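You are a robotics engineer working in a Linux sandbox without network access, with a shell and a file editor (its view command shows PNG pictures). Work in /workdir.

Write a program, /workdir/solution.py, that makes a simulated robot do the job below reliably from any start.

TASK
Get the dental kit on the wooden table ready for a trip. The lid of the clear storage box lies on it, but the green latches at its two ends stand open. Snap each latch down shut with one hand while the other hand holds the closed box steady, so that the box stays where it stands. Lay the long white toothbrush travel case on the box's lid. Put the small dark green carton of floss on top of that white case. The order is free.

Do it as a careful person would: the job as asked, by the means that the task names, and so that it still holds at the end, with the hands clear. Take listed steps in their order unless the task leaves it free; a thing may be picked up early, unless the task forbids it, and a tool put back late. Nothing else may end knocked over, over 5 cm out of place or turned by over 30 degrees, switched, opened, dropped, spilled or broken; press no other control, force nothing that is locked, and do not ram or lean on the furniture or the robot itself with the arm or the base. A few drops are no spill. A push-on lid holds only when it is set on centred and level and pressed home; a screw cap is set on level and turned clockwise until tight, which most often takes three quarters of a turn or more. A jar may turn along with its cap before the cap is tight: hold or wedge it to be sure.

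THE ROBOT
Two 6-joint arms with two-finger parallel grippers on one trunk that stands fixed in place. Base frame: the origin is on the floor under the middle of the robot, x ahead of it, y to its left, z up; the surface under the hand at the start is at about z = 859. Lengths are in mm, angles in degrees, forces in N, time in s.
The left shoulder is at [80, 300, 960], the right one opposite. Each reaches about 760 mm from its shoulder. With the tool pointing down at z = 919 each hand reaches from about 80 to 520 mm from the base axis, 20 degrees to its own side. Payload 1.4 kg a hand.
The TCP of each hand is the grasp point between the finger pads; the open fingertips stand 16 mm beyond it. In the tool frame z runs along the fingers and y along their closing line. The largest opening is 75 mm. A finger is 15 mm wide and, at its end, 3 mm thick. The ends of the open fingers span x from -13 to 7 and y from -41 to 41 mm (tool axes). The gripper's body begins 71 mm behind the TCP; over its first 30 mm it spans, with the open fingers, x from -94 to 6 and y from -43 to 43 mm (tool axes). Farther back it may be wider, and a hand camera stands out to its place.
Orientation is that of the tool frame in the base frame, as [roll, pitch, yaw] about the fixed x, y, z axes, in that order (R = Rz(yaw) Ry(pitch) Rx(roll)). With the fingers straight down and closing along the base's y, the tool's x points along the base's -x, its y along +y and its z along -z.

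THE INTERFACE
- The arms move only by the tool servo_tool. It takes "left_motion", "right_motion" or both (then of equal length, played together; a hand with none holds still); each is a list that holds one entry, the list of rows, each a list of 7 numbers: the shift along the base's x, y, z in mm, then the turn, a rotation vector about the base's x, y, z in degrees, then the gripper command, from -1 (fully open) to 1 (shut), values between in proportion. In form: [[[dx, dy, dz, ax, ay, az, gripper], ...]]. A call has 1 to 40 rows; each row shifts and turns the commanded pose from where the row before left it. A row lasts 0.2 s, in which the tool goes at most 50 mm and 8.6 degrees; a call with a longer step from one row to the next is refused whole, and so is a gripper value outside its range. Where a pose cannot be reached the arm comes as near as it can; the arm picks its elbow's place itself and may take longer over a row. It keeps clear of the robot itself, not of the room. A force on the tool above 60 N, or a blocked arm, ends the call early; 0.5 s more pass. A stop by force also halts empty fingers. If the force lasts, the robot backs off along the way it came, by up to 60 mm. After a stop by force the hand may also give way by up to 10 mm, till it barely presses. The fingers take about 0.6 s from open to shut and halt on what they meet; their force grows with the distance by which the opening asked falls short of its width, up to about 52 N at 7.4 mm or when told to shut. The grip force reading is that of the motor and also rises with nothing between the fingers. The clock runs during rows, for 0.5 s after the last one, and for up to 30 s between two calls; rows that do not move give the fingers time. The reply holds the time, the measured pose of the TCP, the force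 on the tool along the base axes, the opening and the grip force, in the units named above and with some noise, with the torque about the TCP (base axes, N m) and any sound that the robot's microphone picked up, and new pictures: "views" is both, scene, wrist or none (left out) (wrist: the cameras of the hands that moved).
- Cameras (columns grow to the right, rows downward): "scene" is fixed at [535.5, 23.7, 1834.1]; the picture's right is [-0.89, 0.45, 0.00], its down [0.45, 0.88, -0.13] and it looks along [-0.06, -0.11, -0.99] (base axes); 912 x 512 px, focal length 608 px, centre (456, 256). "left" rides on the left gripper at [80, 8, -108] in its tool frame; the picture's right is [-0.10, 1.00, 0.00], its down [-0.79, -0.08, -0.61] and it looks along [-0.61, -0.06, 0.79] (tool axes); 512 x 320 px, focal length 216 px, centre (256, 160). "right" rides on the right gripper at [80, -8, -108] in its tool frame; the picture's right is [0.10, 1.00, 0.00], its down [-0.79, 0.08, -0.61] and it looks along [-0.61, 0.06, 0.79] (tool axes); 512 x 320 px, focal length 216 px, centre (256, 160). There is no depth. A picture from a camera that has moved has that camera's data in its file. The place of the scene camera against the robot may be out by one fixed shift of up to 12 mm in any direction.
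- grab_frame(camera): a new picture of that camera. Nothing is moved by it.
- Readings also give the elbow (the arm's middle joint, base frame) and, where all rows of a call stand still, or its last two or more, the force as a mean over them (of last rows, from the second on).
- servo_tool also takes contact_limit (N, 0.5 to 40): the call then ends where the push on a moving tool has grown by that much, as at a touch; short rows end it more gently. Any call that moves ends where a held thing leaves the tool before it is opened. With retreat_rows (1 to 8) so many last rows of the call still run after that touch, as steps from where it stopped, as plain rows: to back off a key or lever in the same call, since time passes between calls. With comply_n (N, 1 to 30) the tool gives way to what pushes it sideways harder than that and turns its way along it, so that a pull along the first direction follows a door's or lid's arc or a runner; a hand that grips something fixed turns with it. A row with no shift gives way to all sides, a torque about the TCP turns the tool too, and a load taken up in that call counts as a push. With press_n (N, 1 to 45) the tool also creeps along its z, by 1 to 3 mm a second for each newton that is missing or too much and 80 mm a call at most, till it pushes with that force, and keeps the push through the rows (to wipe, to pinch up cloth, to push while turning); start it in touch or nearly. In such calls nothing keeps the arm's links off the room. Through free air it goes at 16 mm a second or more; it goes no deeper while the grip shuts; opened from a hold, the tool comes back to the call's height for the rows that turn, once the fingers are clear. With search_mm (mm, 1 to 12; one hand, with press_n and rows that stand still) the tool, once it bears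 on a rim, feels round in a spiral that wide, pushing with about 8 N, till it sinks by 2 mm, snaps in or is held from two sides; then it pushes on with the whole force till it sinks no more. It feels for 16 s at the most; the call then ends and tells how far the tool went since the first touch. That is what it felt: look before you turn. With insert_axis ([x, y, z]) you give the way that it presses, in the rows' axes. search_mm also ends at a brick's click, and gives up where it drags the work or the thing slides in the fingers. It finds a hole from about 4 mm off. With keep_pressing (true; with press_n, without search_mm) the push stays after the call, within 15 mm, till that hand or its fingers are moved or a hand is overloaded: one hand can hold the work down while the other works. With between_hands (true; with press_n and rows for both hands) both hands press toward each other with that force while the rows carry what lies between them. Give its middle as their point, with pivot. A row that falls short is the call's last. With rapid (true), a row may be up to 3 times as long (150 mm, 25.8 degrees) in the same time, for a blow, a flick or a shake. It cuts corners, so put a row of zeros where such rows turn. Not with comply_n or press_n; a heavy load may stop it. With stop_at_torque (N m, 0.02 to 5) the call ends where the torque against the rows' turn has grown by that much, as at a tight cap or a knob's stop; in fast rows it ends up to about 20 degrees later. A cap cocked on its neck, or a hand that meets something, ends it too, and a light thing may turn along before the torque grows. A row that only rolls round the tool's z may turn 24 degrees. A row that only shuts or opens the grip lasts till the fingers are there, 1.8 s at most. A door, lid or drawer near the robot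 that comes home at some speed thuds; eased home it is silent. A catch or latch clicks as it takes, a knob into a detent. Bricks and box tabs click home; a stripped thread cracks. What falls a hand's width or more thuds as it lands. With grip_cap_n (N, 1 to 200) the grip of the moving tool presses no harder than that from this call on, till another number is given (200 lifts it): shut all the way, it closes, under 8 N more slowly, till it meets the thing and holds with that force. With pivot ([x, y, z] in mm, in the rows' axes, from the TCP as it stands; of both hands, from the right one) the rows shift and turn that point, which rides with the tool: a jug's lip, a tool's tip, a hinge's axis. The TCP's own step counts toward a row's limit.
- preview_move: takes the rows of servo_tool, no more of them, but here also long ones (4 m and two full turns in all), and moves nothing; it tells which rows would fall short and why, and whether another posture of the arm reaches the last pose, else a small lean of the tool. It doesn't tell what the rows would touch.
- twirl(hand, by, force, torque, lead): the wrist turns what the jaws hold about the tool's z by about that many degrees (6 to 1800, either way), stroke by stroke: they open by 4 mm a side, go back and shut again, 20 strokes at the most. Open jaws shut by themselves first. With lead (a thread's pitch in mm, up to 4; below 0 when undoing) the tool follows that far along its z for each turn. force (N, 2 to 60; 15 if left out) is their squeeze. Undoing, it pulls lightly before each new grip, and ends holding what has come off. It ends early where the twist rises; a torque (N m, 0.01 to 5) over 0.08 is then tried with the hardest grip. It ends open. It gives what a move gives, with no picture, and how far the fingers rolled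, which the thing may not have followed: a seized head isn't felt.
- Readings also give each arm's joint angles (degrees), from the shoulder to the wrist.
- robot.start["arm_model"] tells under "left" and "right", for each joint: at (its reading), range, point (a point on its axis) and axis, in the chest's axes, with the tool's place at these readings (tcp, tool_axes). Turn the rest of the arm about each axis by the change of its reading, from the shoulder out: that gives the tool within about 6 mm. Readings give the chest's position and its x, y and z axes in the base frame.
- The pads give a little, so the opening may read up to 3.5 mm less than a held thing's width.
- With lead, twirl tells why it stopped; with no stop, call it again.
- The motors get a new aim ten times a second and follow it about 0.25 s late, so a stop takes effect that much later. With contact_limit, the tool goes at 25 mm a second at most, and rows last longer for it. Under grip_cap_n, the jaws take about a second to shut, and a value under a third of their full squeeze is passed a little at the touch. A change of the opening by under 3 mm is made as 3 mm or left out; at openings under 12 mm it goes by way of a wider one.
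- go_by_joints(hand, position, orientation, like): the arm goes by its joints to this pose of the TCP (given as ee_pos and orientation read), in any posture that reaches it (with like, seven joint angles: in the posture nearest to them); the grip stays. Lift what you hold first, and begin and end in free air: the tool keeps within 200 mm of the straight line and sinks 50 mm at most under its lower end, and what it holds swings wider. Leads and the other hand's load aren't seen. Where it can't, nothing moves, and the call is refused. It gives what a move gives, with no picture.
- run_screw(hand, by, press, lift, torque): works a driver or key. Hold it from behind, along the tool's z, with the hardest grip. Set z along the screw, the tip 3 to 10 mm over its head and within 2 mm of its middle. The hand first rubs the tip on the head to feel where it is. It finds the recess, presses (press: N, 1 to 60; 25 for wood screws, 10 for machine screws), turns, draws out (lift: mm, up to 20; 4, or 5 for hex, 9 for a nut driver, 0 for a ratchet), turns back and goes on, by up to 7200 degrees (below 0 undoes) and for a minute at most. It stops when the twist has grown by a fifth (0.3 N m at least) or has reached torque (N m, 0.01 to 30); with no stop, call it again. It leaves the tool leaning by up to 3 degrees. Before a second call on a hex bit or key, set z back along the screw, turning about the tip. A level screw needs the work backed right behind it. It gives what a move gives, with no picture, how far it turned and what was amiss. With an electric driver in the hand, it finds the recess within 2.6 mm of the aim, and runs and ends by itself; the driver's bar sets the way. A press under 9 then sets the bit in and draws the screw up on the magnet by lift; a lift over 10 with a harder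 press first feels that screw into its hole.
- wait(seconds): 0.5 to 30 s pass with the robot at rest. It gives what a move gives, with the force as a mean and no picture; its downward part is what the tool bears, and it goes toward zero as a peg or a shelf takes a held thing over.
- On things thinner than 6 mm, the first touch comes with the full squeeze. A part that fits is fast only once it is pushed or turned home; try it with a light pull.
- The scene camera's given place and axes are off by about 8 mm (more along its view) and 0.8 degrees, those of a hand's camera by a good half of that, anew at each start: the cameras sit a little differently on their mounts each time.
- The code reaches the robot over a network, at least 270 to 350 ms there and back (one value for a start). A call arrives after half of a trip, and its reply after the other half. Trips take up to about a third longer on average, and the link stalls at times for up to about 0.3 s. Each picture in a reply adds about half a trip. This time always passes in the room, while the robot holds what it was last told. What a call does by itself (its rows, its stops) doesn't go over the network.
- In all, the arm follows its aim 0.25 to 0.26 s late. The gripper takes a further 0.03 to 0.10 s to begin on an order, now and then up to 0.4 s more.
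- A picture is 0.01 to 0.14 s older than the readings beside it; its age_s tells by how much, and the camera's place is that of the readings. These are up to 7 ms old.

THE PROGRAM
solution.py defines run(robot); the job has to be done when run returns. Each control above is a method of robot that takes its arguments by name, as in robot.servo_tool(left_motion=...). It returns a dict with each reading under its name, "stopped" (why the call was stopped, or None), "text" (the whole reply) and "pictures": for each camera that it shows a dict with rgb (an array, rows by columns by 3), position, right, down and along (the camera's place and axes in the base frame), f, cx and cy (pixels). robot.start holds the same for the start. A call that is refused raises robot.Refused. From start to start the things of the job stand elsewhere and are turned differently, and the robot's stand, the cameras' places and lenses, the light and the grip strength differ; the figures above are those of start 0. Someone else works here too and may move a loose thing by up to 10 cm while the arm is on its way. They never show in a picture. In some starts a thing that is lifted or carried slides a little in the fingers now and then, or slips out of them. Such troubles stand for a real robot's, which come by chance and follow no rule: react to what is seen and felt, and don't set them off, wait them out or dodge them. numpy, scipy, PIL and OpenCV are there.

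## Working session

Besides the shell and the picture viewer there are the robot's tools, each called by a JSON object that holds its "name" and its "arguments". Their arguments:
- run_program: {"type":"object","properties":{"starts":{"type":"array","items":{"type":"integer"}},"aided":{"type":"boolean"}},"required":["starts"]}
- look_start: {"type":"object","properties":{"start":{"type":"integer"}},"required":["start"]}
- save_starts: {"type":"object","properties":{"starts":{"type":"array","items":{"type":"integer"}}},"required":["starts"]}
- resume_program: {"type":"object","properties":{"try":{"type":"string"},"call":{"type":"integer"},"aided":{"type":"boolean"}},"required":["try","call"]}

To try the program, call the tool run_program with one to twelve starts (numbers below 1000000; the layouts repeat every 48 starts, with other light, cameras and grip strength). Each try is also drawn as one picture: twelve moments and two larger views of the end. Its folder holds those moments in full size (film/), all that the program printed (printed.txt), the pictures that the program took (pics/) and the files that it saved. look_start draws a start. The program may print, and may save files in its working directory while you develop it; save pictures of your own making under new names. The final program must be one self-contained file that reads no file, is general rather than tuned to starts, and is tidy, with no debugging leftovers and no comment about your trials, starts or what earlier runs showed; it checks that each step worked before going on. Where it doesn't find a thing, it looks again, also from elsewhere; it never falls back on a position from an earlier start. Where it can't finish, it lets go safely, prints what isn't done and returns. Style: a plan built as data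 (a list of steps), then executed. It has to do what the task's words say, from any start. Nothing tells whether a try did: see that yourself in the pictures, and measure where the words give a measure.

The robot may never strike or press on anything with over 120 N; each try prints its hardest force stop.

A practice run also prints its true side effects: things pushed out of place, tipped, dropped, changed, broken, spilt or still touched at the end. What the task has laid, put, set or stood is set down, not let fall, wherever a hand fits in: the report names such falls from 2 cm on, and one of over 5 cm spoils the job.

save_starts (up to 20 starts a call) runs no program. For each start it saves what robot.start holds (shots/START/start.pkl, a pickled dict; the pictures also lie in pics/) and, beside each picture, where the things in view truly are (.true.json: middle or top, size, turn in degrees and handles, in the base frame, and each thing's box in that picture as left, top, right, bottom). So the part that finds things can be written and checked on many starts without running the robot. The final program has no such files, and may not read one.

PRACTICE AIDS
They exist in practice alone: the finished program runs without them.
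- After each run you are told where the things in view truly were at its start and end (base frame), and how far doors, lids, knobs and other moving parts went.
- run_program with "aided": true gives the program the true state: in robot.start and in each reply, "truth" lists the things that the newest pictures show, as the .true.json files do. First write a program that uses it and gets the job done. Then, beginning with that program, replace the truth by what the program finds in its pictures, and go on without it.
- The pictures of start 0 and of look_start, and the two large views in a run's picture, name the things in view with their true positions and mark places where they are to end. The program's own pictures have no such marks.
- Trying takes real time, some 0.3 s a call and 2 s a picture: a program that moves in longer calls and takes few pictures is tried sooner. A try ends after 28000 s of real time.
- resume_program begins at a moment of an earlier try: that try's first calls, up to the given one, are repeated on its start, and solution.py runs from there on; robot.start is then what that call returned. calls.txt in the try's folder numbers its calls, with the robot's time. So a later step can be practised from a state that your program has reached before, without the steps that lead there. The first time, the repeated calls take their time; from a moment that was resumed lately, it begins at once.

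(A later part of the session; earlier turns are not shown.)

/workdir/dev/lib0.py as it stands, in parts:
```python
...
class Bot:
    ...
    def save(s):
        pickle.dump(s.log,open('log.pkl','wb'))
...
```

{"name": "run_program", "arguments": {"starts": [2052,2053,2054,2055,2056,2057,2058,2059,2060,2061,2062,2063]}}

```text
start 2052: the program ran to its end; ended at 335 s after 135 calls; force stops 0; side effects: none; picture: runs/102_start2052/film.png
truly, at the start (base frame, mm): clear storage box middle [546.0, 10.0, 888.0], turned 105.0 degrees; clear box front latch middle [684.0, 42.0, 935.0], turned to 90.0 degrees (shut 0.0, open 90.0); clear box back latch middle [410.0, -31.0, 935.0], turned to 90.0 degrees (shut 0.0, open 90.0); toothbrush travel case middle [509.0, -247.0, 869.0], turned -101.0 degrees; clear box lid middle [546.0, 10.0, 928.0], turned 105.0 degrees; mint floss pack middle [556.0, 228.0, 863.0], turned 130.0 degrees; guest towel middle [627.0, -483.0, 853.0], its own corners [[374.0, -320.0, 853.0], [361.0, -611.0, 856.0], [863.0, -637.0, 853.0], [875.0, -345.0, 854.0]], 100% lying open; toothbrush middle [542.0, -22.0, 895.0], turned 105.0 degrees; throat lozenges pack middle [706.0, 255.0, 872.0], turned 179.0 degrees; floss picks box middle [507.0, 0.0, 872.0], turned 105.0 degrees; whitening strips box middle [610.0, 43.0, 872.0], turned 105.0 degrees; cotton scarf middle [651.0, 567.0, 853.0], its own corners [[402.0, 826.0, 853.0], [398.0, 330.0, 855.0], [897.0, 311.0, 853.0], [902.0, 808.0, 854.0]], 100% lying open; battery tester button middle [767.0, -199.0, 873.0], slid to -0.0 (shut 0.0, open 2.0); battery tester middle [784.0, -187.0, 864.0], turned -99.0 degrees; rechargeable battery middle [766.0, 121.0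, 863.0], turned -95.0 degrees; rechargeable battery middle [765.0, 90.0, 863.0], turned -91.0 degrees
truly, at the end (base frame, mm): clear storage box middle [546.0, 10.0, 888.0], turned 105.0 degrees; clear box front latch middle [676.0, 40.0, 916.0], turned to -0.0 degrees (shut 0.0, open 90.0); clear box back latch middle [419.0, -28.0, 916.0], turned to -0.0 degrees (shut 0.0, open 90.0); toothbrush travel case middle [536.0, 5.0, 950.0], turned -71.0 degrees; clear box lid middle [546.0, 10.0, 928.0], turned 105.0 degrees; mint floss pack middle [533.0, 3.0, 977.0], turned 179.0 degrees; guest towel middle [627.0, -483.0, 853.0], its own corners [[374.0, -320.0, 853.0], [361.0, -611.0, 856.0], [863.0, -637.0, 853.0], [875.0, -345.0, 854.0]], 100% lying open
truly, parts that move: clear box front latch turns from 0 (shut) to 90 (open) degrees: 90 at the start, -0 to 90 on the way, -0 at the end; clear box back latch turns from 0 (shut) to 90 (open) degrees: 90 at the start, -0 to 90 on the way, -0 at the end; battery tester button slides from 0 (shut) to 2 (open) mm: -0 at the start, -0 to -0 on the way, -0 at the end

start 2053: the program ran to its end; ended at 310 s after 123 calls; force stops 0; side effects: none; picture: runs/102_start2053/film.png
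truly, at the start (base frame, mm): clear storage box middle [545.0, -79.0, 887.0], turned -108.0 degrees; clear box front latch middle [411.0, -31.0, 934.0], turned to 90.0 degrees (shut 0.0, open 90.0); clear box back latch middle [681.0, -118.0, 934.0], turned to 90.0 degrees (shut 0.0, open 90.0); toothbrush travel case middle [460.0, -286.0, 868.0], turned -121.0 degrees; clear box lid middle [545.0, -79.0, 928.0], turned -108.0 degrees; mint floss pack middle [522.0, 134.0, 862.0], turned -155.0 degrees; throat lozenges pack middle [591.0, 155.0, 873.0], turned 178.0 degrees; whitening strips box middle [473.0, -72.0, 871.0], turned -108.0 degrees; cotton scarf middle [647.0, 499.0, 853.0], its own corners [[402.0, 762.0, 853.0], [392.0, 265.0, 855.0], [891.0, 241.0, 853.0], [901.0, 738.0, 853.0]], 100% lying open; floss picks box middle [583.0, -91.0, 871.0], turned -108.0 degrees; toothbrush middle [565.0, -54.0, 895.0], turned -108.0 degrees; guest towel middle [612.0, -549.0, 853.0], its own corners [[361.0, -384.0, 853.0], [345.0, -675.0, 856.0], [846.0, -706.0, 853.0], [862.0, -415.0, 854.0]], 100% lying open; rechargeable battery middle [757.0, 53.0, 863.0], turned -96.0 degrees
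truly, at the end (base frame, mm): clear storage box middle [545.0, -79.0, 887.0], turned -108.0 degrees; clear box front latch middle [420.0, -34.0, 916.0], turned to -0.0 degrees (shut 0.0, open 90.0); clear box back latch middle [673.0, -115.0, 916.0], turned to -0.0 degrees (shut 0.0, open 90.0); toothbrush travel case middle [532.0, -64.0, 950.0], turned -104.0 degrees; clear box lid middle [545.0, -79.0, 928.0], turned -108.0 degrees; mint floss pack middle [526.0, -66.0, 976.0], turned 153.0 degrees; guest towel middle [612.0, -549.0, 853.0], its own corners [[361.0, -384.0, 853.0], [345.0, -675.0, 856.0], [846.0, -706.0, 853.0], [862.0, -415.0, 854.0]], 100% lying open; whitening strips box middle [474.0, -71.0, 871.0], turned -108.0 degrees; cotton scarf middle [647.0, 499.0, 853.0], its own corners [[402.0, 762.0, 853.0], [392.0, 265.0, 855.0], [891.0, 241.0, 853.0], [901.0, 738.0, 853.0]], 100% lying open; throat lozenges pack middle [591.0, 155.0, 873.0], turned 178.0 degrees
truly, parts that move: clear box front latch turns from 0 (shut) to 90 (open) degrees: 90 at the start, -0 to 90 on the way, -0 at the end; clear box back latch turns from 0 (shut) to 90 (open) degrees: 90 at the start, -0 to 90 on the way, -0 at the end; battery tester button slides from 0 (shut) to 2 (open) mm: -0 at the start, -0 to -0 on the way, -0 at the end

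start 2054: the program ran to its end; ended at 296 s after 119 calls; force stops 0; side effects: none; picture: runs/102_start2054/film.png
truly, at the start (base frame, mm): clear storage box middle [530.0, 157.0, 902.0], turned 115.0 degrees; clear box front latch middle [660.0, 213.0, 949.0], turned to 90.0 degrees (shut 0.0, open 90.0); clear box back latch middle [404.0, 92.0, 949.0], turned to 90.0 degrees (shut 0.0, open 90.0); toothbrush travel case middle [518.0, -107.0, 884.0], turned -114.0 degrees; clear box lid middle [530.0, 157.0, 943.0], turned 115.0 degrees; mint floss pack middle [484.0, 320.0, 876.0], turned 50.0 degrees; floss picks box middle [494.0, 140.0, 886.0], turned 115.0 degrees; whitening strips box middle [587.0, 201.0, 886.0], turned 115.0 degrees; toothbrush middle [532.0, 125.0, 910.0], turned 115.0 degrees; throat lozenges pack middle [631.0, 357.0, 887.0], turned -175.0 degrees; guest towel middle [683.0, -380.0, 868.0], its own corners [[413.0, -245.0, 868.0], [432.0, -536.0, 870.0], [933.0, -508.0, 868.0], [915.0, -216.0, 869.0]], 100% lying open; battery dish middle [762.0, 158.0, 876.0], turned -85.0 degrees; cotton scarf middle [593.0, 666.0, 868.0], its own corners [[319.0, 897.0, 868.0], [367.0, 403.0, 869.0], [865.0, 439.0, 868.0], [817.0, 933.0, 868.0]], 100% lying open
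truly, at the end (base frame, mm): clear storage box middle [530.0, 157.0, 902.0], turned 115.0 degrees; clear box front latch middle [652.0, 210.0, 930.0], turned to -0.0 degrees (shut 0.0, open 90.0); clear box back latch middle [412.0, 96.0, 930.0], turned to -0.0 degrees (shut 0.0, open 90.0); toothbrush travel case middle [520.0, 140.0, 965.0], turned -52.0 degrees; clear box lid middle [530.0, 157.0, 943.0], turned 115.0 degrees; mint floss pack middle [512.0, 138.0, 991.0], turned 7.0 degrees; floss picks box middle [494.0, 140.0, 886.0], turned 115.0 degrees; throat lozenges pack middle [631.0, 357.0, 887.0], turned -175.0 degrees; toothbrush middle [532.0, 125.0, 910.0], turned 115.0 degrees; whitening strips box middle [587.0, 201.0, 886.0], turned 115.0 degrees; guest towel middle [683.0, -380.0, 868.0], its own corners [[413.0, -245.0, 868.0], [432.0, -536.0, 870.0], [933.0, -508.0, 868.0], [915.0, -216.0, 869.0]], 100% lying open
truly, parts that move: clear box front latch turns from 0 (shut) to 90 (open) degrees: 90 at the start, -0 to 90 on the way, -0 at the end; clear box back latch turns from 0 (shut) to 90 (open) degrees: 90 at the start, -0 to 90 on the way, -0 at the end; battery tester button slides from 0 (shut) to 2 (open) mm: -0 at the start, -0 to -0 on the way, -0 at the end

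start 2055: the program ran to its end; ended at 309 s after 122 calls; force stops 0; side effects: none; picture: runs/102_start2055/film.png
truly, at the start (base frame, mm): clear storage box middle [581.0, 3.0, 886.0], turned -173.0 degrees; clear box front latch middle [569.0, 144.0, 934.0], turned to 90.0 degrees (shut 0.0, open 90.0); clear box back latch middle [604.0, -137.0, 934.0], turned to 90.0 degrees (shut 0.0, open 90.0); toothbrush travel case middle [723.0, -242.0, 868.0], turned 88.0 degrees; clear box lid middle [581.0, 3.0, 927.0], turned -173.0 degrees; mint floss pack middle [531.0, 220.0, 861.0], turned -41.0 degrees; whitening strips box middle [558.0, 71.0, 870.0], turned -173.0 degrees; throat lozenges pack middle [677.0, 209.0, 873.0], turned -178.0 degrees; floss picks box middle [586.0, -37.0, 870.0], turned -173.0 degrees; toothbrush middle [612.0, -5.0, 894.0], turned -173.0 degrees; cotton scarf middle [742.0, 522.0, 852.0], its own corners [[480.0, 768.0, 852.0], [502.0, 271.0, 854.0], [1002.0, 280.0, 852.0], [980.0, 776.0, 852.0]], 100% lying open; guest towel middle [775.0, -527.0, 852.0], its own corners [[513.0, -378.0, 852.0], [516.0, -670.0, 855.0], [1018.0, -668.0, 852.0], [1016.0, -377.0, 853.0]], 100% lying open
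truly, at the end (base frame, mm): clear storage box middle [582.0, 3.0, 886.0], turned -173.0 degrees; clear box front latch middle [571.0, 135.0, 915.0], turned to -0.0 degrees (shut 0.0, open 90.0); clear box back latch middle [602.0, -129.0, 915.0], turned to -0.0 degrees (shut 0.0, open 90.0); toothbrush travel case middle [570.0, 8.0, 949.0], turned 163.0 degrees; clear box lid middle [582.0, 3.0, 927.0], turned -173.0 degrees; mint floss pack middle [568.0, 3.0, 976.0], turned -54.0 degrees
truly, parts that move: clear box front latch turns from 0 (shut) to 90 (open) degrees: 90 at the start, -0 to 90 on the way, -0 at the end; clear box back latch turns from 0 (shut) to 90 (open) degrees: 90 at the start, -0 to 90 on the way, -0 at the end; battery tester button slides from 0 (shut) to 2 (open) mm: -0 at the start, -0 to -0 on the way, -0 at the end

start 2056: the program ran to its end; ended at 333 s after 128 calls; force stops 0; side effects: none; picture: runs/102_start2056/film.png
truly, at the start (base frame, mm): clear storage box middle [482.0, -54.0, 888.0], turned 107.0 degrees; clear box front latch middle [619.0, -18.0, 935.0], turned to 90.0 degrees (shut 0.0, open 90.0); clear box back latch middle [348.0, -100.0, 935.0], turned to 90.0 degrees (shut 0.0, open 90.0); toothbrush travel case middle [512.0, -296.0, 869.0], turned 99.0 degrees; clear box lid middle [482.0, -54.0, 929.0], turned 107.0 degrees; mint floss pack middle [418.0, 138.0, 863.0], turned 79.0 degrees; throat lozenges pack middle [561.0, 146.0, 874.0], turned 174.0 degrees; toothbrush middle [479.0, -87.0, 896.0], turned 107.0 degrees; floss picks box middle [443.0, -66.0, 872.0], turned 107.0 degrees; guest towel middle [536.0, -532.0, 854.0], its own corners [[297.0,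 -350.0, 854.0], [261.0, -639.0, 857.0], [759.0, -705.0, 854.0], [795.0, -415.0, 855.0]], 100% lying open; battery tester button middle [698.0, -261.0, 873.0], slid to -0.0 (shut 0.0, open 2.0); whitening strips box middle [544.0, -20.0, 872.0], turned 107.0 degrees; battery tester middle [716.0, -250.0, 864.0], turned -104.0 degrees; cotton scarf middle [644.0, 511.0, 854.0], its own corners [[417.0, 790.0, 854.0], [373.0, 296.0, 856.0], [869.0, 237.0, 854.0], [913.0, 732.0, 854.0]], 100% lying open; rechargeable battery middle [707.0, -96.0, 864.0], turned -92.0 degrees; rechargeable battery middle [710.0, -65.0, 864.0], turned -96.0 degrees
truly, at the end (base frame, mm): clear storage box middle [480.0, -55.0, 888.0], turned 107.0 degrees; clear box front latch middle [608.0, -20.0, 917.0], turned to -0.0 degrees (shut 0.0, open 90.0); clear box back latch middle [354.0, -98.0, 917.0], turned to -0.0 degrees (shut 0.0, open 90.0); toothbrush travel case middle [478.0, -58.0, 950.0], turned 111.0 degrees; clear box lid middle [480.0, -55.0, 929.0], turned 107.0 degrees; mint floss pack middle [475.0, -55.0, 976.0], turned -162.0 degrees; guest towel middle [536.0, -532.0, 854.0], its own corners [[297.0, -350.0, 854.0], [261.0, -639.0, 857.0], [759.0, -705.0, 854.0], [795.0, -415.0, 855.0]], 100% lying open; toothbrush middle [477.0, -87.0, 896.0], turned 107.0 degrees; floss picks box middle [441.0, -66.0, 872.0], turned 107.0 degrees; throat lozenges pack middle [561.0, 146.0, 874.0], turned 174.0 degrees; cotton scarf middle [644.0, 511.0, 854.0], its own corners [[417.0, 790.0, 854.0], [373.0, 296.0, 856.0], [869.0, 237.0, 854.0], [913.0, 732.0, 854.0]], 100% lying open
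truly, parts that move: clear box front latch turns from 0 (shut) to 90 (open) degrees: 90 at the start, -0 to 90 on the way, -0 at the end; clear box back latch turns from 0 (shut) to 90 (open) degrees: 90 at the start, -0 to 90 on the way, -0 at the end; battery tester button slides from 0 (shut) to 2 (open) mm: -0 at the start, -0 to -0 on the way, -0 at the end

start 2057: the program ran to its end; ended at 329 s after 124 calls; force stops 0; side effects: none; picture: runs/102_start2057/film.png
truly, at the start (base frame, mm): clear storage box middle [519.0, 76.0, 901.0], turned -108.0 degrees; clear box front latch middle [386.0, 125.0, 948.0], turned to 90.0 degrees (shut 0.0, open 90.0); clear box back latch middle [655.0, 36.0, 948.0], turned to 90.0 degrees (shut 0.0, open 90.0); toothbrush travel case middle [503.0, -173.0, 882.0], turned -89.0 degrees; clear box lid middle [519.0, 76.0, 941.0], turned -108.0 degrees; mint floss pack middle [495.0, 321.0, 875.0], turned 24.0 degrees; throat lozenges pack middle [603.0, 290.0, 885.0], turned -178.0 degrees; whitening strips box middle [448.0, 83.0, 885.0], turned -108.0 degrees; toothbrush middle [540.0, 100.0, 908.0], turned -108.0 degrees; floss picks box middle [557.0, 63.0, 885.0], turned -108.0 degrees; guest towel middle [678.0, -402.0, 866.0], its own corners [[415.0, -256.0, 866.0], [422.0, -548.0, 869.0], [923.0, -540.0, 866.0], [917.0, -248.0, 867.0]], 100% lying open; rechargeable battery middle [776.0, 209.0, 876.0], turned -92.0 degrees; rechargeable battery middle [778.0, 178.0, 876.0], turned -88.0 degrees; rechargeable battery middle [779.0, 147.0, 876.0], turned -84.0 degrees; battery dish middle [780.0, 131.0, 875.0], turned -88.0 degrees; cotton scarf middle [632.0, 646.0, 866.0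], its own corners [[367.0, 889.0, 866.0], [395.0, 393.0, 868.0], [895.0, 408.0, 866.0], [867.0, 904.0, 867.0]], 100% lying open
truly, at the end (base frame, mm): clear storage box middle [521.0, 73.0, 901.0], turned -108.0 degrees; clear box front latch middle [396.0, 120.0, 929.0], turned to -0.0 degrees (shut 0.0, open 90.0); clear box back latch middle [649.0, 37.0, 929.0], turned to -0.0 degrees (shut 0.0, open 90.0); toothbrush travel case middle [520.0, 75.0, 963.0], turned -84.0 degrees; clear box lid middle [521.0, 73.0, 941.0], turned -108.0 degrees; mint floss pack middle [515.0, 74.0, 989.0], turned -4.0 degrees; throat lozenges pack middle [603.0, 290.0, 885.0], turned -178.0 degrees; whitening strips box middle [450.0, 81.0, 885.0], turned -108.0 degrees; toothbrush middle [541.0, 98.0, 908.0], turned -108.0 degrees; guest towel middle [678.0, -402.0, 866.0], its own corners [[415.0, -256.0, 866.0], [422.0, -548.0, 869.0], [923.0, -540.0, 866.0], [917.0, -248.0, 867.0]], 100% lying open
truly, parts that move: clear box front latch turns from 0 (shut) to 90 (open) degrees: 90 at the start, -0 to 90 on the way, -0 at the end; clear box back latch turns from 0 (shut) to 90 (open) degrees: 90 at the start, -0 to 90 on the way, -0 at the end; battery tester button slides from 0 (shut) to 2 (open) mm: -0 at the start, -0 to -0 on the way, -0 at the end

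start 2058: the program ran to its end; ended at 384 s after 142 calls; force stops 0; side effects: none; picture: runs/102_start2058/film.png
truly, at the start (base frame, mm): clear storage box middle [619.0, 191.0, 892.0], turned -175.0 degrees; clear box front latch middle [611.0, 333.0, 939.0], turned to 90.0 degrees (shut 0.0, open 90.0); clear box back latch middle [638.0, 51.0, 939.0], turned to 90.0 degrees (shut 0.0, open 90.0); toothbrush travel case middle [649.0, -17.0, 873.0], turned 95.0 degrees; clear box lid middle [619.0, 191.0, 933.0], turned -175.0 degrees; mint floss pack middle [499.0, 264.0, 866.0], turned 84.0 degrees; whitening strips box middle [598.0, 259.0, 876.0], turned -175.0 degrees; throat lozenges pack middle [598.0, 358.0, 877.0], turned -175.0 degrees; floss picks box middle [623.0, 151.0, 876.0], turned -175.0 degrees; toothbrush middle [650.0, 182.0, 899.0], turned -175.0 degrees; guest towel middle [683.0, -376.0, 857.0], its own corners [[412.0, -244.0, 858.0], [434.0, -535.0, 860.0], [935.0, -501.0, 858.0], [913.0, -210.0, 858.0]], 100% lying open; rechargeable battery middle [749.0, 239.0, 868.0], turned -89.0 degrees; rechargeable battery middle [752.0, 209.0, 868.0], turned -85.0 degrees; rechargeable battery middle [755.0, 178.0, 868.0], turned -81.0 degrees; battery dish middle [757.0, 162.0, 866.0], turned -85.0 degrees; rechargeable battery middle [758.0, 147.0, 868.0], turned -89.0 degrees
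truly, at the end (base frame, mm): clear storage box middle [617.0, 191.0, 892.0], turned -175.0 degrees; clear box front latch middle [611.0, 324.0, 920.0], turned to -0.0 degrees (shut 0.0, open 90.0); clear box back latch middle [633.0, 59.0, 920.0], turned to -0.0 degrees (shut 0.0, open 90.0); toothbrush travel case middle [589.0, 162.0, 955.0], turned 24.0 degrees; clear box lid middle [617.0, 191.0, 933.0], turned -175.0 degrees; mint floss pack middle [590.0, 161.0, 981.0], turned 108.0 degrees; throat lozenges pack middle [598.0, 358.0, 877.0], turned -175.0 degrees; whitening strips box middle [596.0, 260.0, 876.0], turned -175.0 degrees; cotton scarf middle [583.0, 668.0, 857.0], its own corners [[306.0, 897.0, 858.0], [359.0, 403.0, 859.0], [857.0, 444.0, 858.0], [803.0, 937.0, 858.0]], 100% lying open
truly, parts that move: clear box front latch turns from 0 (shut) to 90 (open) degrees: 90 at the start, -0 to 90 on the way, -0 at the end; clear box back latch turns from 0 (shut) to 90 (open) degrees: 90 at the start, -0 to 90 on the way, -0 at the end; battery tester button slides from 0 (shut) to 2 (open) mm: -0 at the start, -0 to -0 on the way, -0 at the end

start 2059: the program ran to its end; ended at 353 s after 134 calls; force stops 0; side effects: none; picture: runs/102_start2059/film.png
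truly, at the start (base frame, mm): clear storage box middle [559.0, 87.0, 902.0], turned 117.0 degrees; clear box front latch middle [687.0, 147.0, 950.0], turned to 90.0 degrees (shut 0.0, open 90.0); clear box back latch middle [435.0, 18.0, 950.0], turned to 90.0 degrees (shut 0.0, open 90.0); toothbrush travel case middle [534.0, -129.0, 884.0], turned -79.0 degrees; clear box lid middle [559.0, 87.0, 943.0], turned 117.0 degrees; mint floss pack middle [538.0, 296.0, 877.0], turned 126.0 degrees; floss picks box middle [524.0, 69.0, 886.0], turned 117.0 degrees; guest towel middle [705.0, -396.0, 868.0], its own corners [[436.0, -260.0, 868.0], [454.0, -551.0, 871.0], [955.0, -525.0, 868.0], [938.0, -233.0, 869.0]], 100% lying open; whitening strips box middle [615.0, 132.0, 886.0], turned 117.0 degrees; toothbrush middle [562.0, 55.0, 910.0], turned 117.0 degrees; throat lozenges pack middle [697.0, 345.0, 889.0], turned -175.0 degrees
truly, at the end (base frame, mm): clear storage box middle [554.0, 87.0, 902.0], turned 117.0 degrees; clear box front latch middle [675.0, 144.0, 931.0], turned to -0.0 degrees (shut 0.0, open 90.0); clear box back latch middle [438.0, 21.0, 931.0], turned to -0.0 degrees (shut 0.0, open 90.0); toothbrush travel case middle [548.0, 78.0, 965.0], turned -60.0 degrees; clear box lid middle [554.0, 87.0, 943.0], turned 117.0 degrees; mint floss pack middle [552.0, 79.0, 991.0], turned -173.0 degrees; floss picks box middle [519.0, 68.0, 886.0], turned 117.0 degrees
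truly, parts that move: clear box front latch turns from 0 (shut) to 90 (open) degrees: 90 at the start, -0 to 90 on the way, -0 at the end; clear box back latch turns from 0 (shut) to 90 (open) degrees: 90 at the start, 0 to 90 on the way, -0 at the end; battery tester button slides from 0 (shut) to 2 (open) mm: -0 at the start, -0 to -0 on the way, -0 at the end

start 2060: the program ran to its end; ended at 325 s after 126 calls; force stops 0; side effects: none; picture: runs/102_start2060/film.png
truly, at the start (base frame, mm): clear storage box middle [486.0, -89.0, 891.0], turned 96.0 degrees; clear box front latch middle [627.0, -79.0, 938.0], turned to 90.0 degrees (shut 0.0, open 90.0); clear box back latch middle [346.0, -109.0, 938.0], turned to 90.0 degrees (shut 0.0, open 90.0); toothbrush travel case middle [535.0, -262.0, 873.0], turned -92.0 degrees; clear box lid middle [486.0, -89.0, 932.0], turned 96.0 degrees; mint floss pack middle [411.0, 115.0, 865.0], turned -20.0 degrees; toothbrush middle [477.0, -120.0, 899.0], turned 96.0 degrees; floss picks box middle [446.0, -93.0, 875.0], turned 96.0 degrees; whitening strips box middle [554.0, -67.0, 875.0], turned 96.0 degrees; cotton scarf middle [635.0, 465.0, 856.0], its own corners [[405.0, 741.0, 857.0], [367.0, 246.0, 858.0], [864.0, 194.0, 857.0], [902.0, 689.0, 857.0]], 100% lying open; battery tester button middle [700.0, -306.0, 876.0], slid to -0.0 (shut 0.0, open 2.0); guest towel middle [542.0, -580.0, 857.0], its own corners [[300.0, -400.0, 857.0], [268.0, -690.0, 859.0], [767.0, -749.0, 857.0], [799.0, -459.0, 858.0]], 100% lying open; battery tester middle [718.0, -295.0, 867.0], turned -103.0 degrees; rechargeable battery middle [706.0, -141.0, 867.0], turned -91.0 degrees;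 rechargeable battery middle [709.0, -110.0, 867.0], turned -95.0 degrees; rechargeable battery middle [712.0, -79.0, 867.0], turned -99.0 degrees
truly, at the end (base frame, mm): clear storage box middle [488.0, -86.0, 891.0], turned 96.0 degrees; clear box front latch middle [621.0, -78.0, 919.0], turned to -0.0 degrees (shut 0.0, open 90.0); clear box back latch middle [356.0, -105.0, 919.0], turned to -0.0 degrees (shut 0.0, open 90.0); toothbrush travel case middle [484.0, -82.0, 954.0], turned -82.0 degrees; clear box lid middle [488.0, -86.0, 932.0], turned 96.0 degrees; mint floss pack middle [483.0, -88.0, 981.0], turned -13.0 degrees; guest towel middle [542.0, -580.0, 857.0], its own corners [[300.0, -400.0, 857.0], [268.0, -690.0, 859.0], [767.0, -749.0, 857.0], [799.0, -459.0, 858.0]], 100% lying open; toothbrush middle [479.0, -117.0, 899.0], turned 96.0 degrees; floss picks box middle [448.0, -90.0, 875.0], turned 96.0 degrees; cotton scarf middle [635.0, 465.0, 856.0], its own corners [[405.0, 741.0, 857.0], [367.0, 246.0, 858.0], [864.0, 194.0, 857.0], [902.0, 689.0, 857.0]], 100% lying open
truly, parts that move: clear box front latch turns from 0 (shut) to 90 (open) degrees: 90 at the start, -0 to 90 on the way, -0 at the end; clear box back latch turns from 0 (shut) to 90 (open) degrees: 90 at the start, -0 to 90 on the way, -0 at the end; battery tester button slides from 0 (shut) to 2 (open) mm: -0 at the start, -0 to -0 on the way, -0 at the end

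start 2061: the program ran to its end; ended at 416 s after 161 calls; force stops 0; side effects: none; picture: runs/102_start2061/film.png
truly, at the start (base frame, mm): clear storage box middle [530.0, 79.0, 887.0], turned 107.0 degrees; clear box front latch middle [667.0, 114.0, 935.0], turned to 90.0 degrees (shut 0.0, open 90.0); clear box back latch middle [396.0, 33.0, 935.0], turned to 90.0 degrees (shut 0.0, open 90.0); toothbrush travel case middle [565.0, -182.0, 869.0], turned 61.0 degrees; clear box lid middle [530.0, 79.0, 928.0], turned 107.0 degrees; mint floss pack middle [440.0, 271.0, 862.0], turned 175.0 degrees; throat lozenges pack middle [538.0, 253.0, 873.0], turned -175.0 degrees; floss picks box middle [492.0, 67.0, 871.0], turned 107.0 degrees; whitening strips box middle [593.0, 113.0, 871.0], turned 107.0 degrees; toothbrush middle [527.0, 46.0, 895.0], turned 107.0 degrees; cotton scarf middle [608.0, 571.0, 853.0], its own corners [[332.0, 801.0, 853.0], [383.0, 307.0, 855.0], [881.0, 345.0, 853.0], [831.0, 839.0, 853.0]], 100% lying open; guest towel middle [703.0, -474.0, 853.0], its own corners [[433.0, -341.0, 853.0], [453.0, -631.0, 856.0], [954.0, -601.0, 853.0], [934.0, -310.0, 854.0]], 100% lying open; rechargeable battery middle [772.0, 141.0, 863.0], turned -89.0 degrees; rechargeable battery middle [775.0, 110.0, 863.0], turned -85.0 degrees; battery tester button middle [809.0, -176.0, 872.0], slid to -0.0 (shut 0.0, open 2.0); rechargeable battery middle [778.0, 79.0, 863.0], turned -81.0 degrees
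truly, at the end (base frame, mm): clear storage box middle [530.0, 79.0, 887.0], turned 107.0 degrees; clear box front latch middle [658.0, 113.0, 916.0], turned to -0.0 degrees (shut 0.0, open 90.0); clear box back latch middle [404.0, 35.0, 916.0], turned to -0.0 degrees (shut 0.0, open 90.0); toothbrush travel case middle [527.0, 70.0, 950.0], turned 110.0 degrees; clear box lid middle [530.0, 79.0, 928.0], turned 107.0 degrees; mint floss pack middle [527.0, 68.0, 977.0], turned -173.0 degrees; throat lozenges pack middle [538.0, 253.0, 873.0], turned -175.0 degrees; cotton scarf middle [608.0, 571.0, 853.0], its own corners [[332.0, 801.0, 853.0], [383.0, 307.0, 855.0], [881.0, 345.0, 853.0], [831.0, 839.0, 853.0]], 100% lying open; floss picks box middle [491.0, 67.0, 871.0], turned 107.0 degrees
truly, parts that move: clear box front latch turns from 0 (shut) to 90 (open) degrees: 90 at the start, -0 to 90 on the way, -0 at the end; clear box back latch turns from 0 (shut) to 90 (open) degrees: 90 at the start, -0 to 90 on the way, -0 at the end; battery tester button slides from 0 (shut) to 2 (open) mm: -0 at the start, -0 to -0 on the way, -0 at the end

start 2062: the program ran to its end; ended at 310 s after 129 calls; force stops 0; side effects: none; picture: runs/102_start2062/film.png
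truly, at the start (base frame, mm): clear storage box middle [482.0, 43.0, 886.0], turned 133.0 degrees; clear box front latch middle [590.0, 136.0, 933.0], turned to 90.0 degrees (shut 0.0, open 90.0); clear box back latch middle [381.0, -56.0, 933.0], turned to 90.0 degrees (shut 0.0, open 90.0); toothbrush travel case middle [481.0, -169.0, 867.0], turned -76.0 degrees; clear box lid middle [482.0, 43.0, 927.0], turned 133.0 degrees; mint floss pack middle [418.0, 212.0, 861.0], turned 179.0 degrees; throat lozenges pack middle [580.0, 256.0, 872.0], turned -176.0 degrees; whitening strips box middle [524.0, 102.0, 870.0], turned 133.0 degrees; floss picks box middle [453.0, 16.0, 870.0], turned 133.0 degrees; guest towel middle [679.0, -413.0, 852.0], its own corners [[410.0, -277.0, 852.0], [427.0, -568.0, 854.0], [929.0, -543.0, 852.0], [912.0, -251.0, 853.0]], 100% lying open; toothbrush middle [494.0, 13.0, 894.0], turned 133.0 degrees; rechargeable battery middle [755.0, 201.0, 862.0], turned -90.0 degrees; rechargeable battery middle [757.0, 170.0, 862.0], turned -86.0 degrees; cotton scarf middle [595.0, 633.0, 851.0], its own corners [[322.0, 866.0, 852.0], [368.0, 371.0, 853.0], [866.0, 404.0, 852.0], [820.0, 898.0, 852.0]], 100% lying open; rechargeable battery middle [760.0, 139.0, 862.0], turned -82.0 degrees; battery dish middle [761.0, 123.0, 860.0], turned -86.0 degrees
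truly, at the end (base frame, mm): clear storage box middle [484.0, 43.0, 886.0], turned 133.0 degrees; clear box front latch middle [585.0, 130.0, 914.0], turned to -0.0 degrees (shut 0.0, open 90.0); clear box back latch middle [389.0, -50.0, 914.0], turned to -0.0 degrees (shut 0.0, open 90.0); toothbrush travel case middle [488.0, 41.0, 949.0], turned -47.0 degrees; clear box lid middle [484.0, 43.0, 927.0], turned 133.0 degrees; mint floss pack middle [490.0, 42.0, 975.0], turned -164.0 degrees; throat lozenges pack middle [580.0, 256.0, 872.0], turned -176.0 degrees; whitening strips box middle [525.0, 102.0, 870.0], turned 133.0 degrees; cotton scarf middle [595.0, 633.0, 851.0], its own corners [[322.0, 866.0, 852.0], [368.0, 371.0, 853.0], [866.0, 404.0, 852.0], [820.0, 898.0, 852.0]], 100% lying open
truly, parts that move: clear box front latch turns from 0 (shut) to 90 (open) degrees: 90 at the start, -0 to 90 on the way, -0 at the end; clear box back latch turns from 0 (shut) to 90 (open) degrees: 90 at the start, 0 to 90 on the way, -0 at the end; battery tester button slides from 0 (shut) to 2 (open) mm: -0 at the start, -0 to -0 on the way, -0 at the end

start 2063: the program ran to its end; ended at 405 s after 155 calls; force stops 0; side effects: none; picture: runs/102_start2063/film.png
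truly, at the start (base frame, mm): clear storage box middle [519.0, 65.0, 903.0], turned -104.0 degrees; clear box front latch middle [383.0, 104.0, 950.0], turned to 90.0 degrees (shut 0.0, open 90.0); clear box back latch middle [658.0, 36.0, 950.0], turned to 90.0 degrees (shut 0.0, open 90.0); toothbrush travel case middle [565.0, -188.0, 884.0], turned 161.0 degrees; clear box lid middle [519.0, 65.0, 944.0], turned -104.0 degrees; mint floss pack middle [462.0, 248.0, 877.0], turned -103.0 degrees; throat lozenges pack middle [539.0, 223.0, 889.0], turned 176.0 degrees; whitening strips box middle [447.0, 68.0, 887.0], turned -104.0 degrees; toothbrush middle [538.0, 91.0, 910.0], turned -104.0 degrees; floss picks box middle [558.0, 55.0, 887.0], turned -104.0 degrees; guest towel middle [586.0, -522.0, 868.0], its own corners [[342.0, -346.0, 869.0], [314.0, -636.0, 871.0], [813.0, -688.0, 869.0], [841.0, -397.0, 869.0]], 100% lying open; cotton scarf middle [665.0, 525.0, 868.0], its own corners [[431.0, 797.0, 869.0], [400.0, 302.0, 870.0], [897.0, 257.0, 869.0], [928.0, 752.0, 869.0]], 100% lying open; battery tester button middle [741.0, -245.0, 888.0], slid to -0.0 (shut 0.0, open 2.0)
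truly, at the end (base frame, mm): clear storage box middle [515.0, 67.0, 903.0], turned -104.0 degrees; clear box front latch middle [388.0, 105.0, 931.0], turned to -0.0 degrees (shut 0.0, open 90.0); clear box back latch middle [645.0, 38.0, 931.0], turned to -0.0 degrees (shut 0.0, open 90.0); toothbrush travel case middle [511.0, 69.0, 965.0], turned 91.0 degrees; clear box lid middle [515.0, 67.0, 944.0], turned -104.0 degrees; mint floss pack middle [504.0, 67.0, 991.0], turned -156.0 degrees; throat lozenges pack middle [539.0, 223.0, 889.0], turned 176.0 degrees; guest towel middle [586.0, -522.0, 868.0], its own corners [[342.0, -346.0, 869.0], [314.0, -636.0, 871.0], [813.0, -688.0, 869.0], [841.0, -397.0, 869.0]], 100% lying open; whitening strips box middle [444.0, 70.0, 887.0], turned -104.0 degrees; toothbrush middle [534.0, 93.0, 910.0], turned -104.0 degrees
truly, parts that move: clear box front latch turns from 0 (shut) to 90 (open) degrees: 90 at the start, -0 to 90 on the way, -0 at the end; clear box back latch turns from 0 (shut) to 90 (open) degrees: 90 at the start, -0 to 90 on the way, -0 at the end; battery tester button slides from 0 (shut) to 2 (open) mm: -0 at the start, -0 to -0 on the way, -0 at the end
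```

```bash
cd /workdir && cat runs/100_*/printed.txt runs/101_*/printed.txt runs/102_*/printed.txt | wc -c; ls runs/102_start2061; head -5 runs/102_start2061/calls.txt | cut -c1-220; echo; cut -c1-150 runs/102_start2061/calls.txt | sed -n '60,170p'; cmp solution.py dev/final_098.py && echo unchanged
```

```text
0
calls.txt
film
film.png
pics
printed.txt
solution.py
1 2.7 s servo_tool
2 5.3 s servo_tool
3 7.5 s servo_tool
4 9.7 s servo_tool
5 10.7 s servo_tool

60 164.9 s servo_tool
61 168.3 s servo_tool
62 172.2 s servo_tool
63 174.0 s servo_tool
64 175.4 s servo_tool
65 177.2 s servo_tool
66 180.4 s servo_tool
67 184.4 s servo_tool
68 190.4 s servo_tool
69 191.5 s servo_tool
70 202.5 s servo_tool
71 208.7 s servo_tool
72 209.7 s servo_tool
73 212.1 s servo_tool
74 215.7 s servo_tool
75 216.7 s servo_tool
76 219.2 s servo_tool
77 220.2 s servo_tool
78 222.5 s servo_tool
79 224.1 s servo_tool
80 226.1 s servo_tool
81 227.3 s servo_tool
82 230.1 s servo_tool
83 232.9 s servo_tool
84 235.2 s servo_tool
85 239.0 s servo_tool
86 243.6 s servo_tool
87 246.6 s servo_tool
88 249.8 s servo_tool
89 254.4 s servo_tool
90 255.8 s servo_tool
91 257.4 s servo_tool
92 259.2 s servo_tool
93 262.0 s servo_tool
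94 265.6 s servo_tool
95 271.6 s servo_tool
96 272.6 s servo_tool
97 279.1 s servo_tool
98 282.5 s servo_tool
99 285.4 s servo_tool
100 286.4 s servo_tool
101 289.2 s servo_tool
102 290.8 s servo_tool
103 292.2 s servo_tool
104 293.3 s servo_tool
105 295.7 s servo_tool
106 297.1 s servo_tool
107 298.1 s servo_tool
108 301.8 s servo_tool
109 303.0 s servo_tool
110 305.4 s servo_tool
111 306.4 s servo_tool
112 311.5 s servo_tool
113 312.6 s servo_tool
114 314.8 s servo_tool
115 316.9 s servo_tool
116 318.5 s servo_tool
117 319.5 s servo_tool
118 322.5 s servo_tool
119 325.6 s servo_tool
120 327.4 s servo_tool
121 331.8 s servo_tool
122 332.8 s servo_tool
123 348.6 s servo_tool
124 350.8 s servo_tool
125 352.8 s servo_tool
126 353.8 s servo_tool
127 356.4 s servo_tool
128 357.9 s servo_tool
129 358.9 s servo_tool
130 361.7 s servo_tool
131 363.1 s servo_tool
132 364.7 s servo_tool
133 365.7 s servo_tool
134 367.9 s servo_tool
135 369.8 s servo_tool
136 371.4 s servo_tool
137 372.7 s wait
138 374.0 s wait
139 375.3 s wait
140 376.6 s wait
141 378.4 s servo_tool
142 380.0 s servo_tool
143 381.6 s servo_tool
144 383.0 s servo_tool
145 385.3 s servo_tool
146 386.3 s servo_tool
147 391.8 s servo_tool
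148 392.8 s go_by_joints
149 394.0 s servo_tool
150 395.0 s servo_tool
151 397.3 s servo_tool
152 398.7 s servo_tool
153 399.9 s servo_tool
154 400.9 s servo_tool
155 403.6 s servo_tool
156 405.5 s servo_tool
157 407.3 s servo_tool
158 411.1 s servo_tool
159 412.1 s servo_tool
160 413.9 s servo_tool
161 415.7 s servo_tool
unchanged
```

View /workdir/runs/102_start2058/film.png

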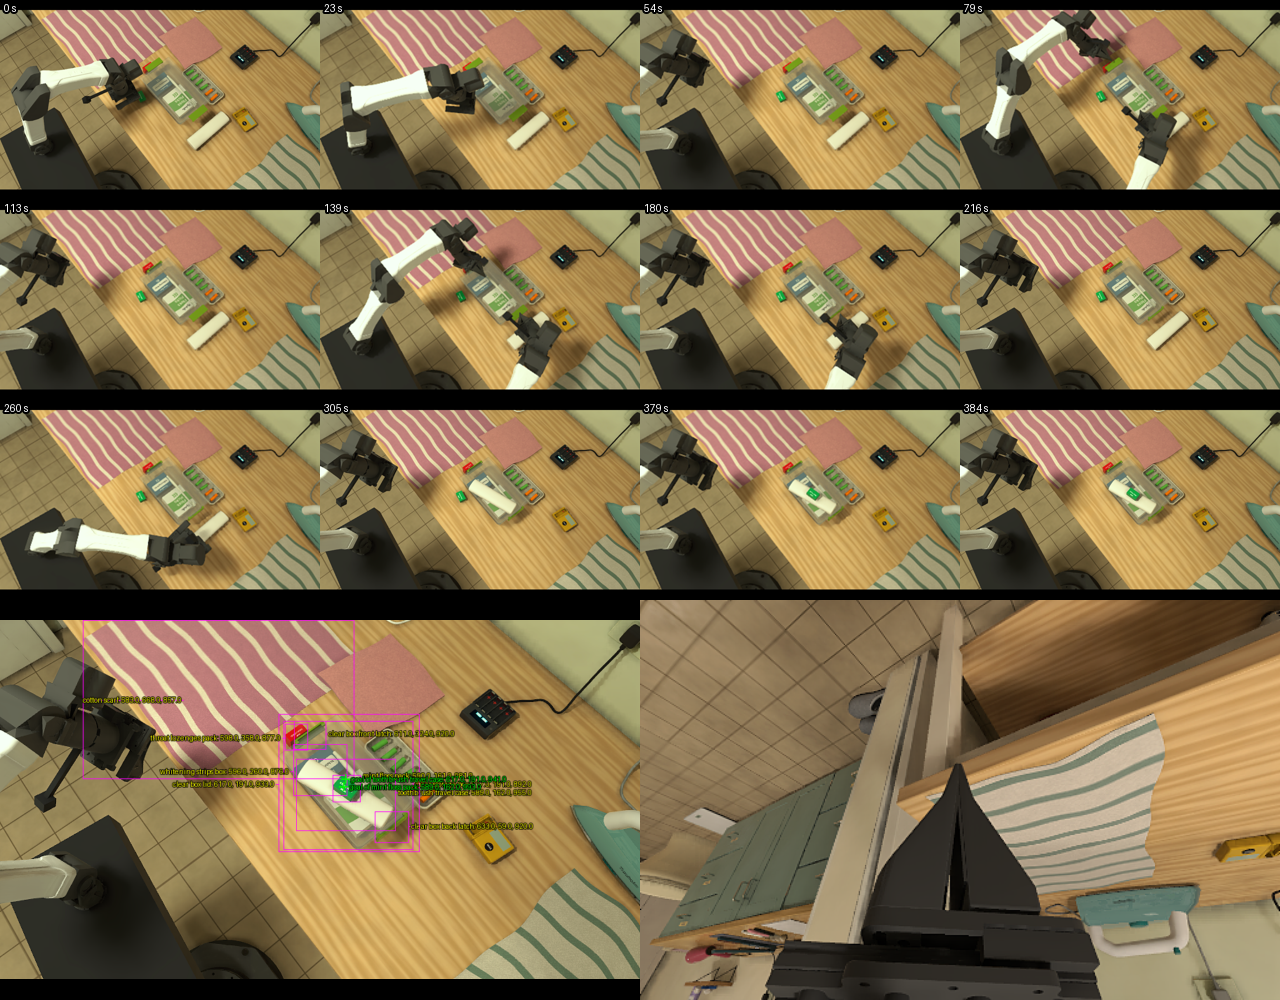

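```bash
cd /workdir && python3 -c "
from PIL import Image
for name, ds in (('a',['102_start2061','102_start2063']),('b',['101_start2041','098_start2020'])):
    out = Image.new('RGB',(1280,1200))
    for i,d in enumerate(ds):
        out.paste(Image.open(f'runs/{d}/film.png').crop((0,0,1280,600)),(0,600*i))
    out.save(f'dev/slow_{name}.png')
"
for d in runs/098_* runs/10[012]_*; do echo -n "${d##*start}:$(awk '{w=($4=="wait"); if(w&&!p) printf "%d,",$2; p=w}' $d/calls.txt) "; done
```

```text
2016:301, 2017:295, 2018:276, 2019: 2020:282,353, 2021:277, 2022:273, 2023:262, 2024:289, 2025: 2026:298, 2027: 2076:247, 2077:300, 2078: 2079:253, 2080:307, 2081:247, 2082:286, 2083:265, 2084:278, 2085:300,313, 2086:266, 2087:284, 2040: 2041:266,350, 2042:285, 2043: 2044:307, 2045:276, 2046:270, 2047:251, 2048:267, 2049:289, 2050:256, 2051:257, 2052:293, 2053:270, 2054:256, 2055: 2056:283, 2057: 2058:343, 2059:312, 2060:289, 2061:372, 2062:268,293, 2063:366, 
```

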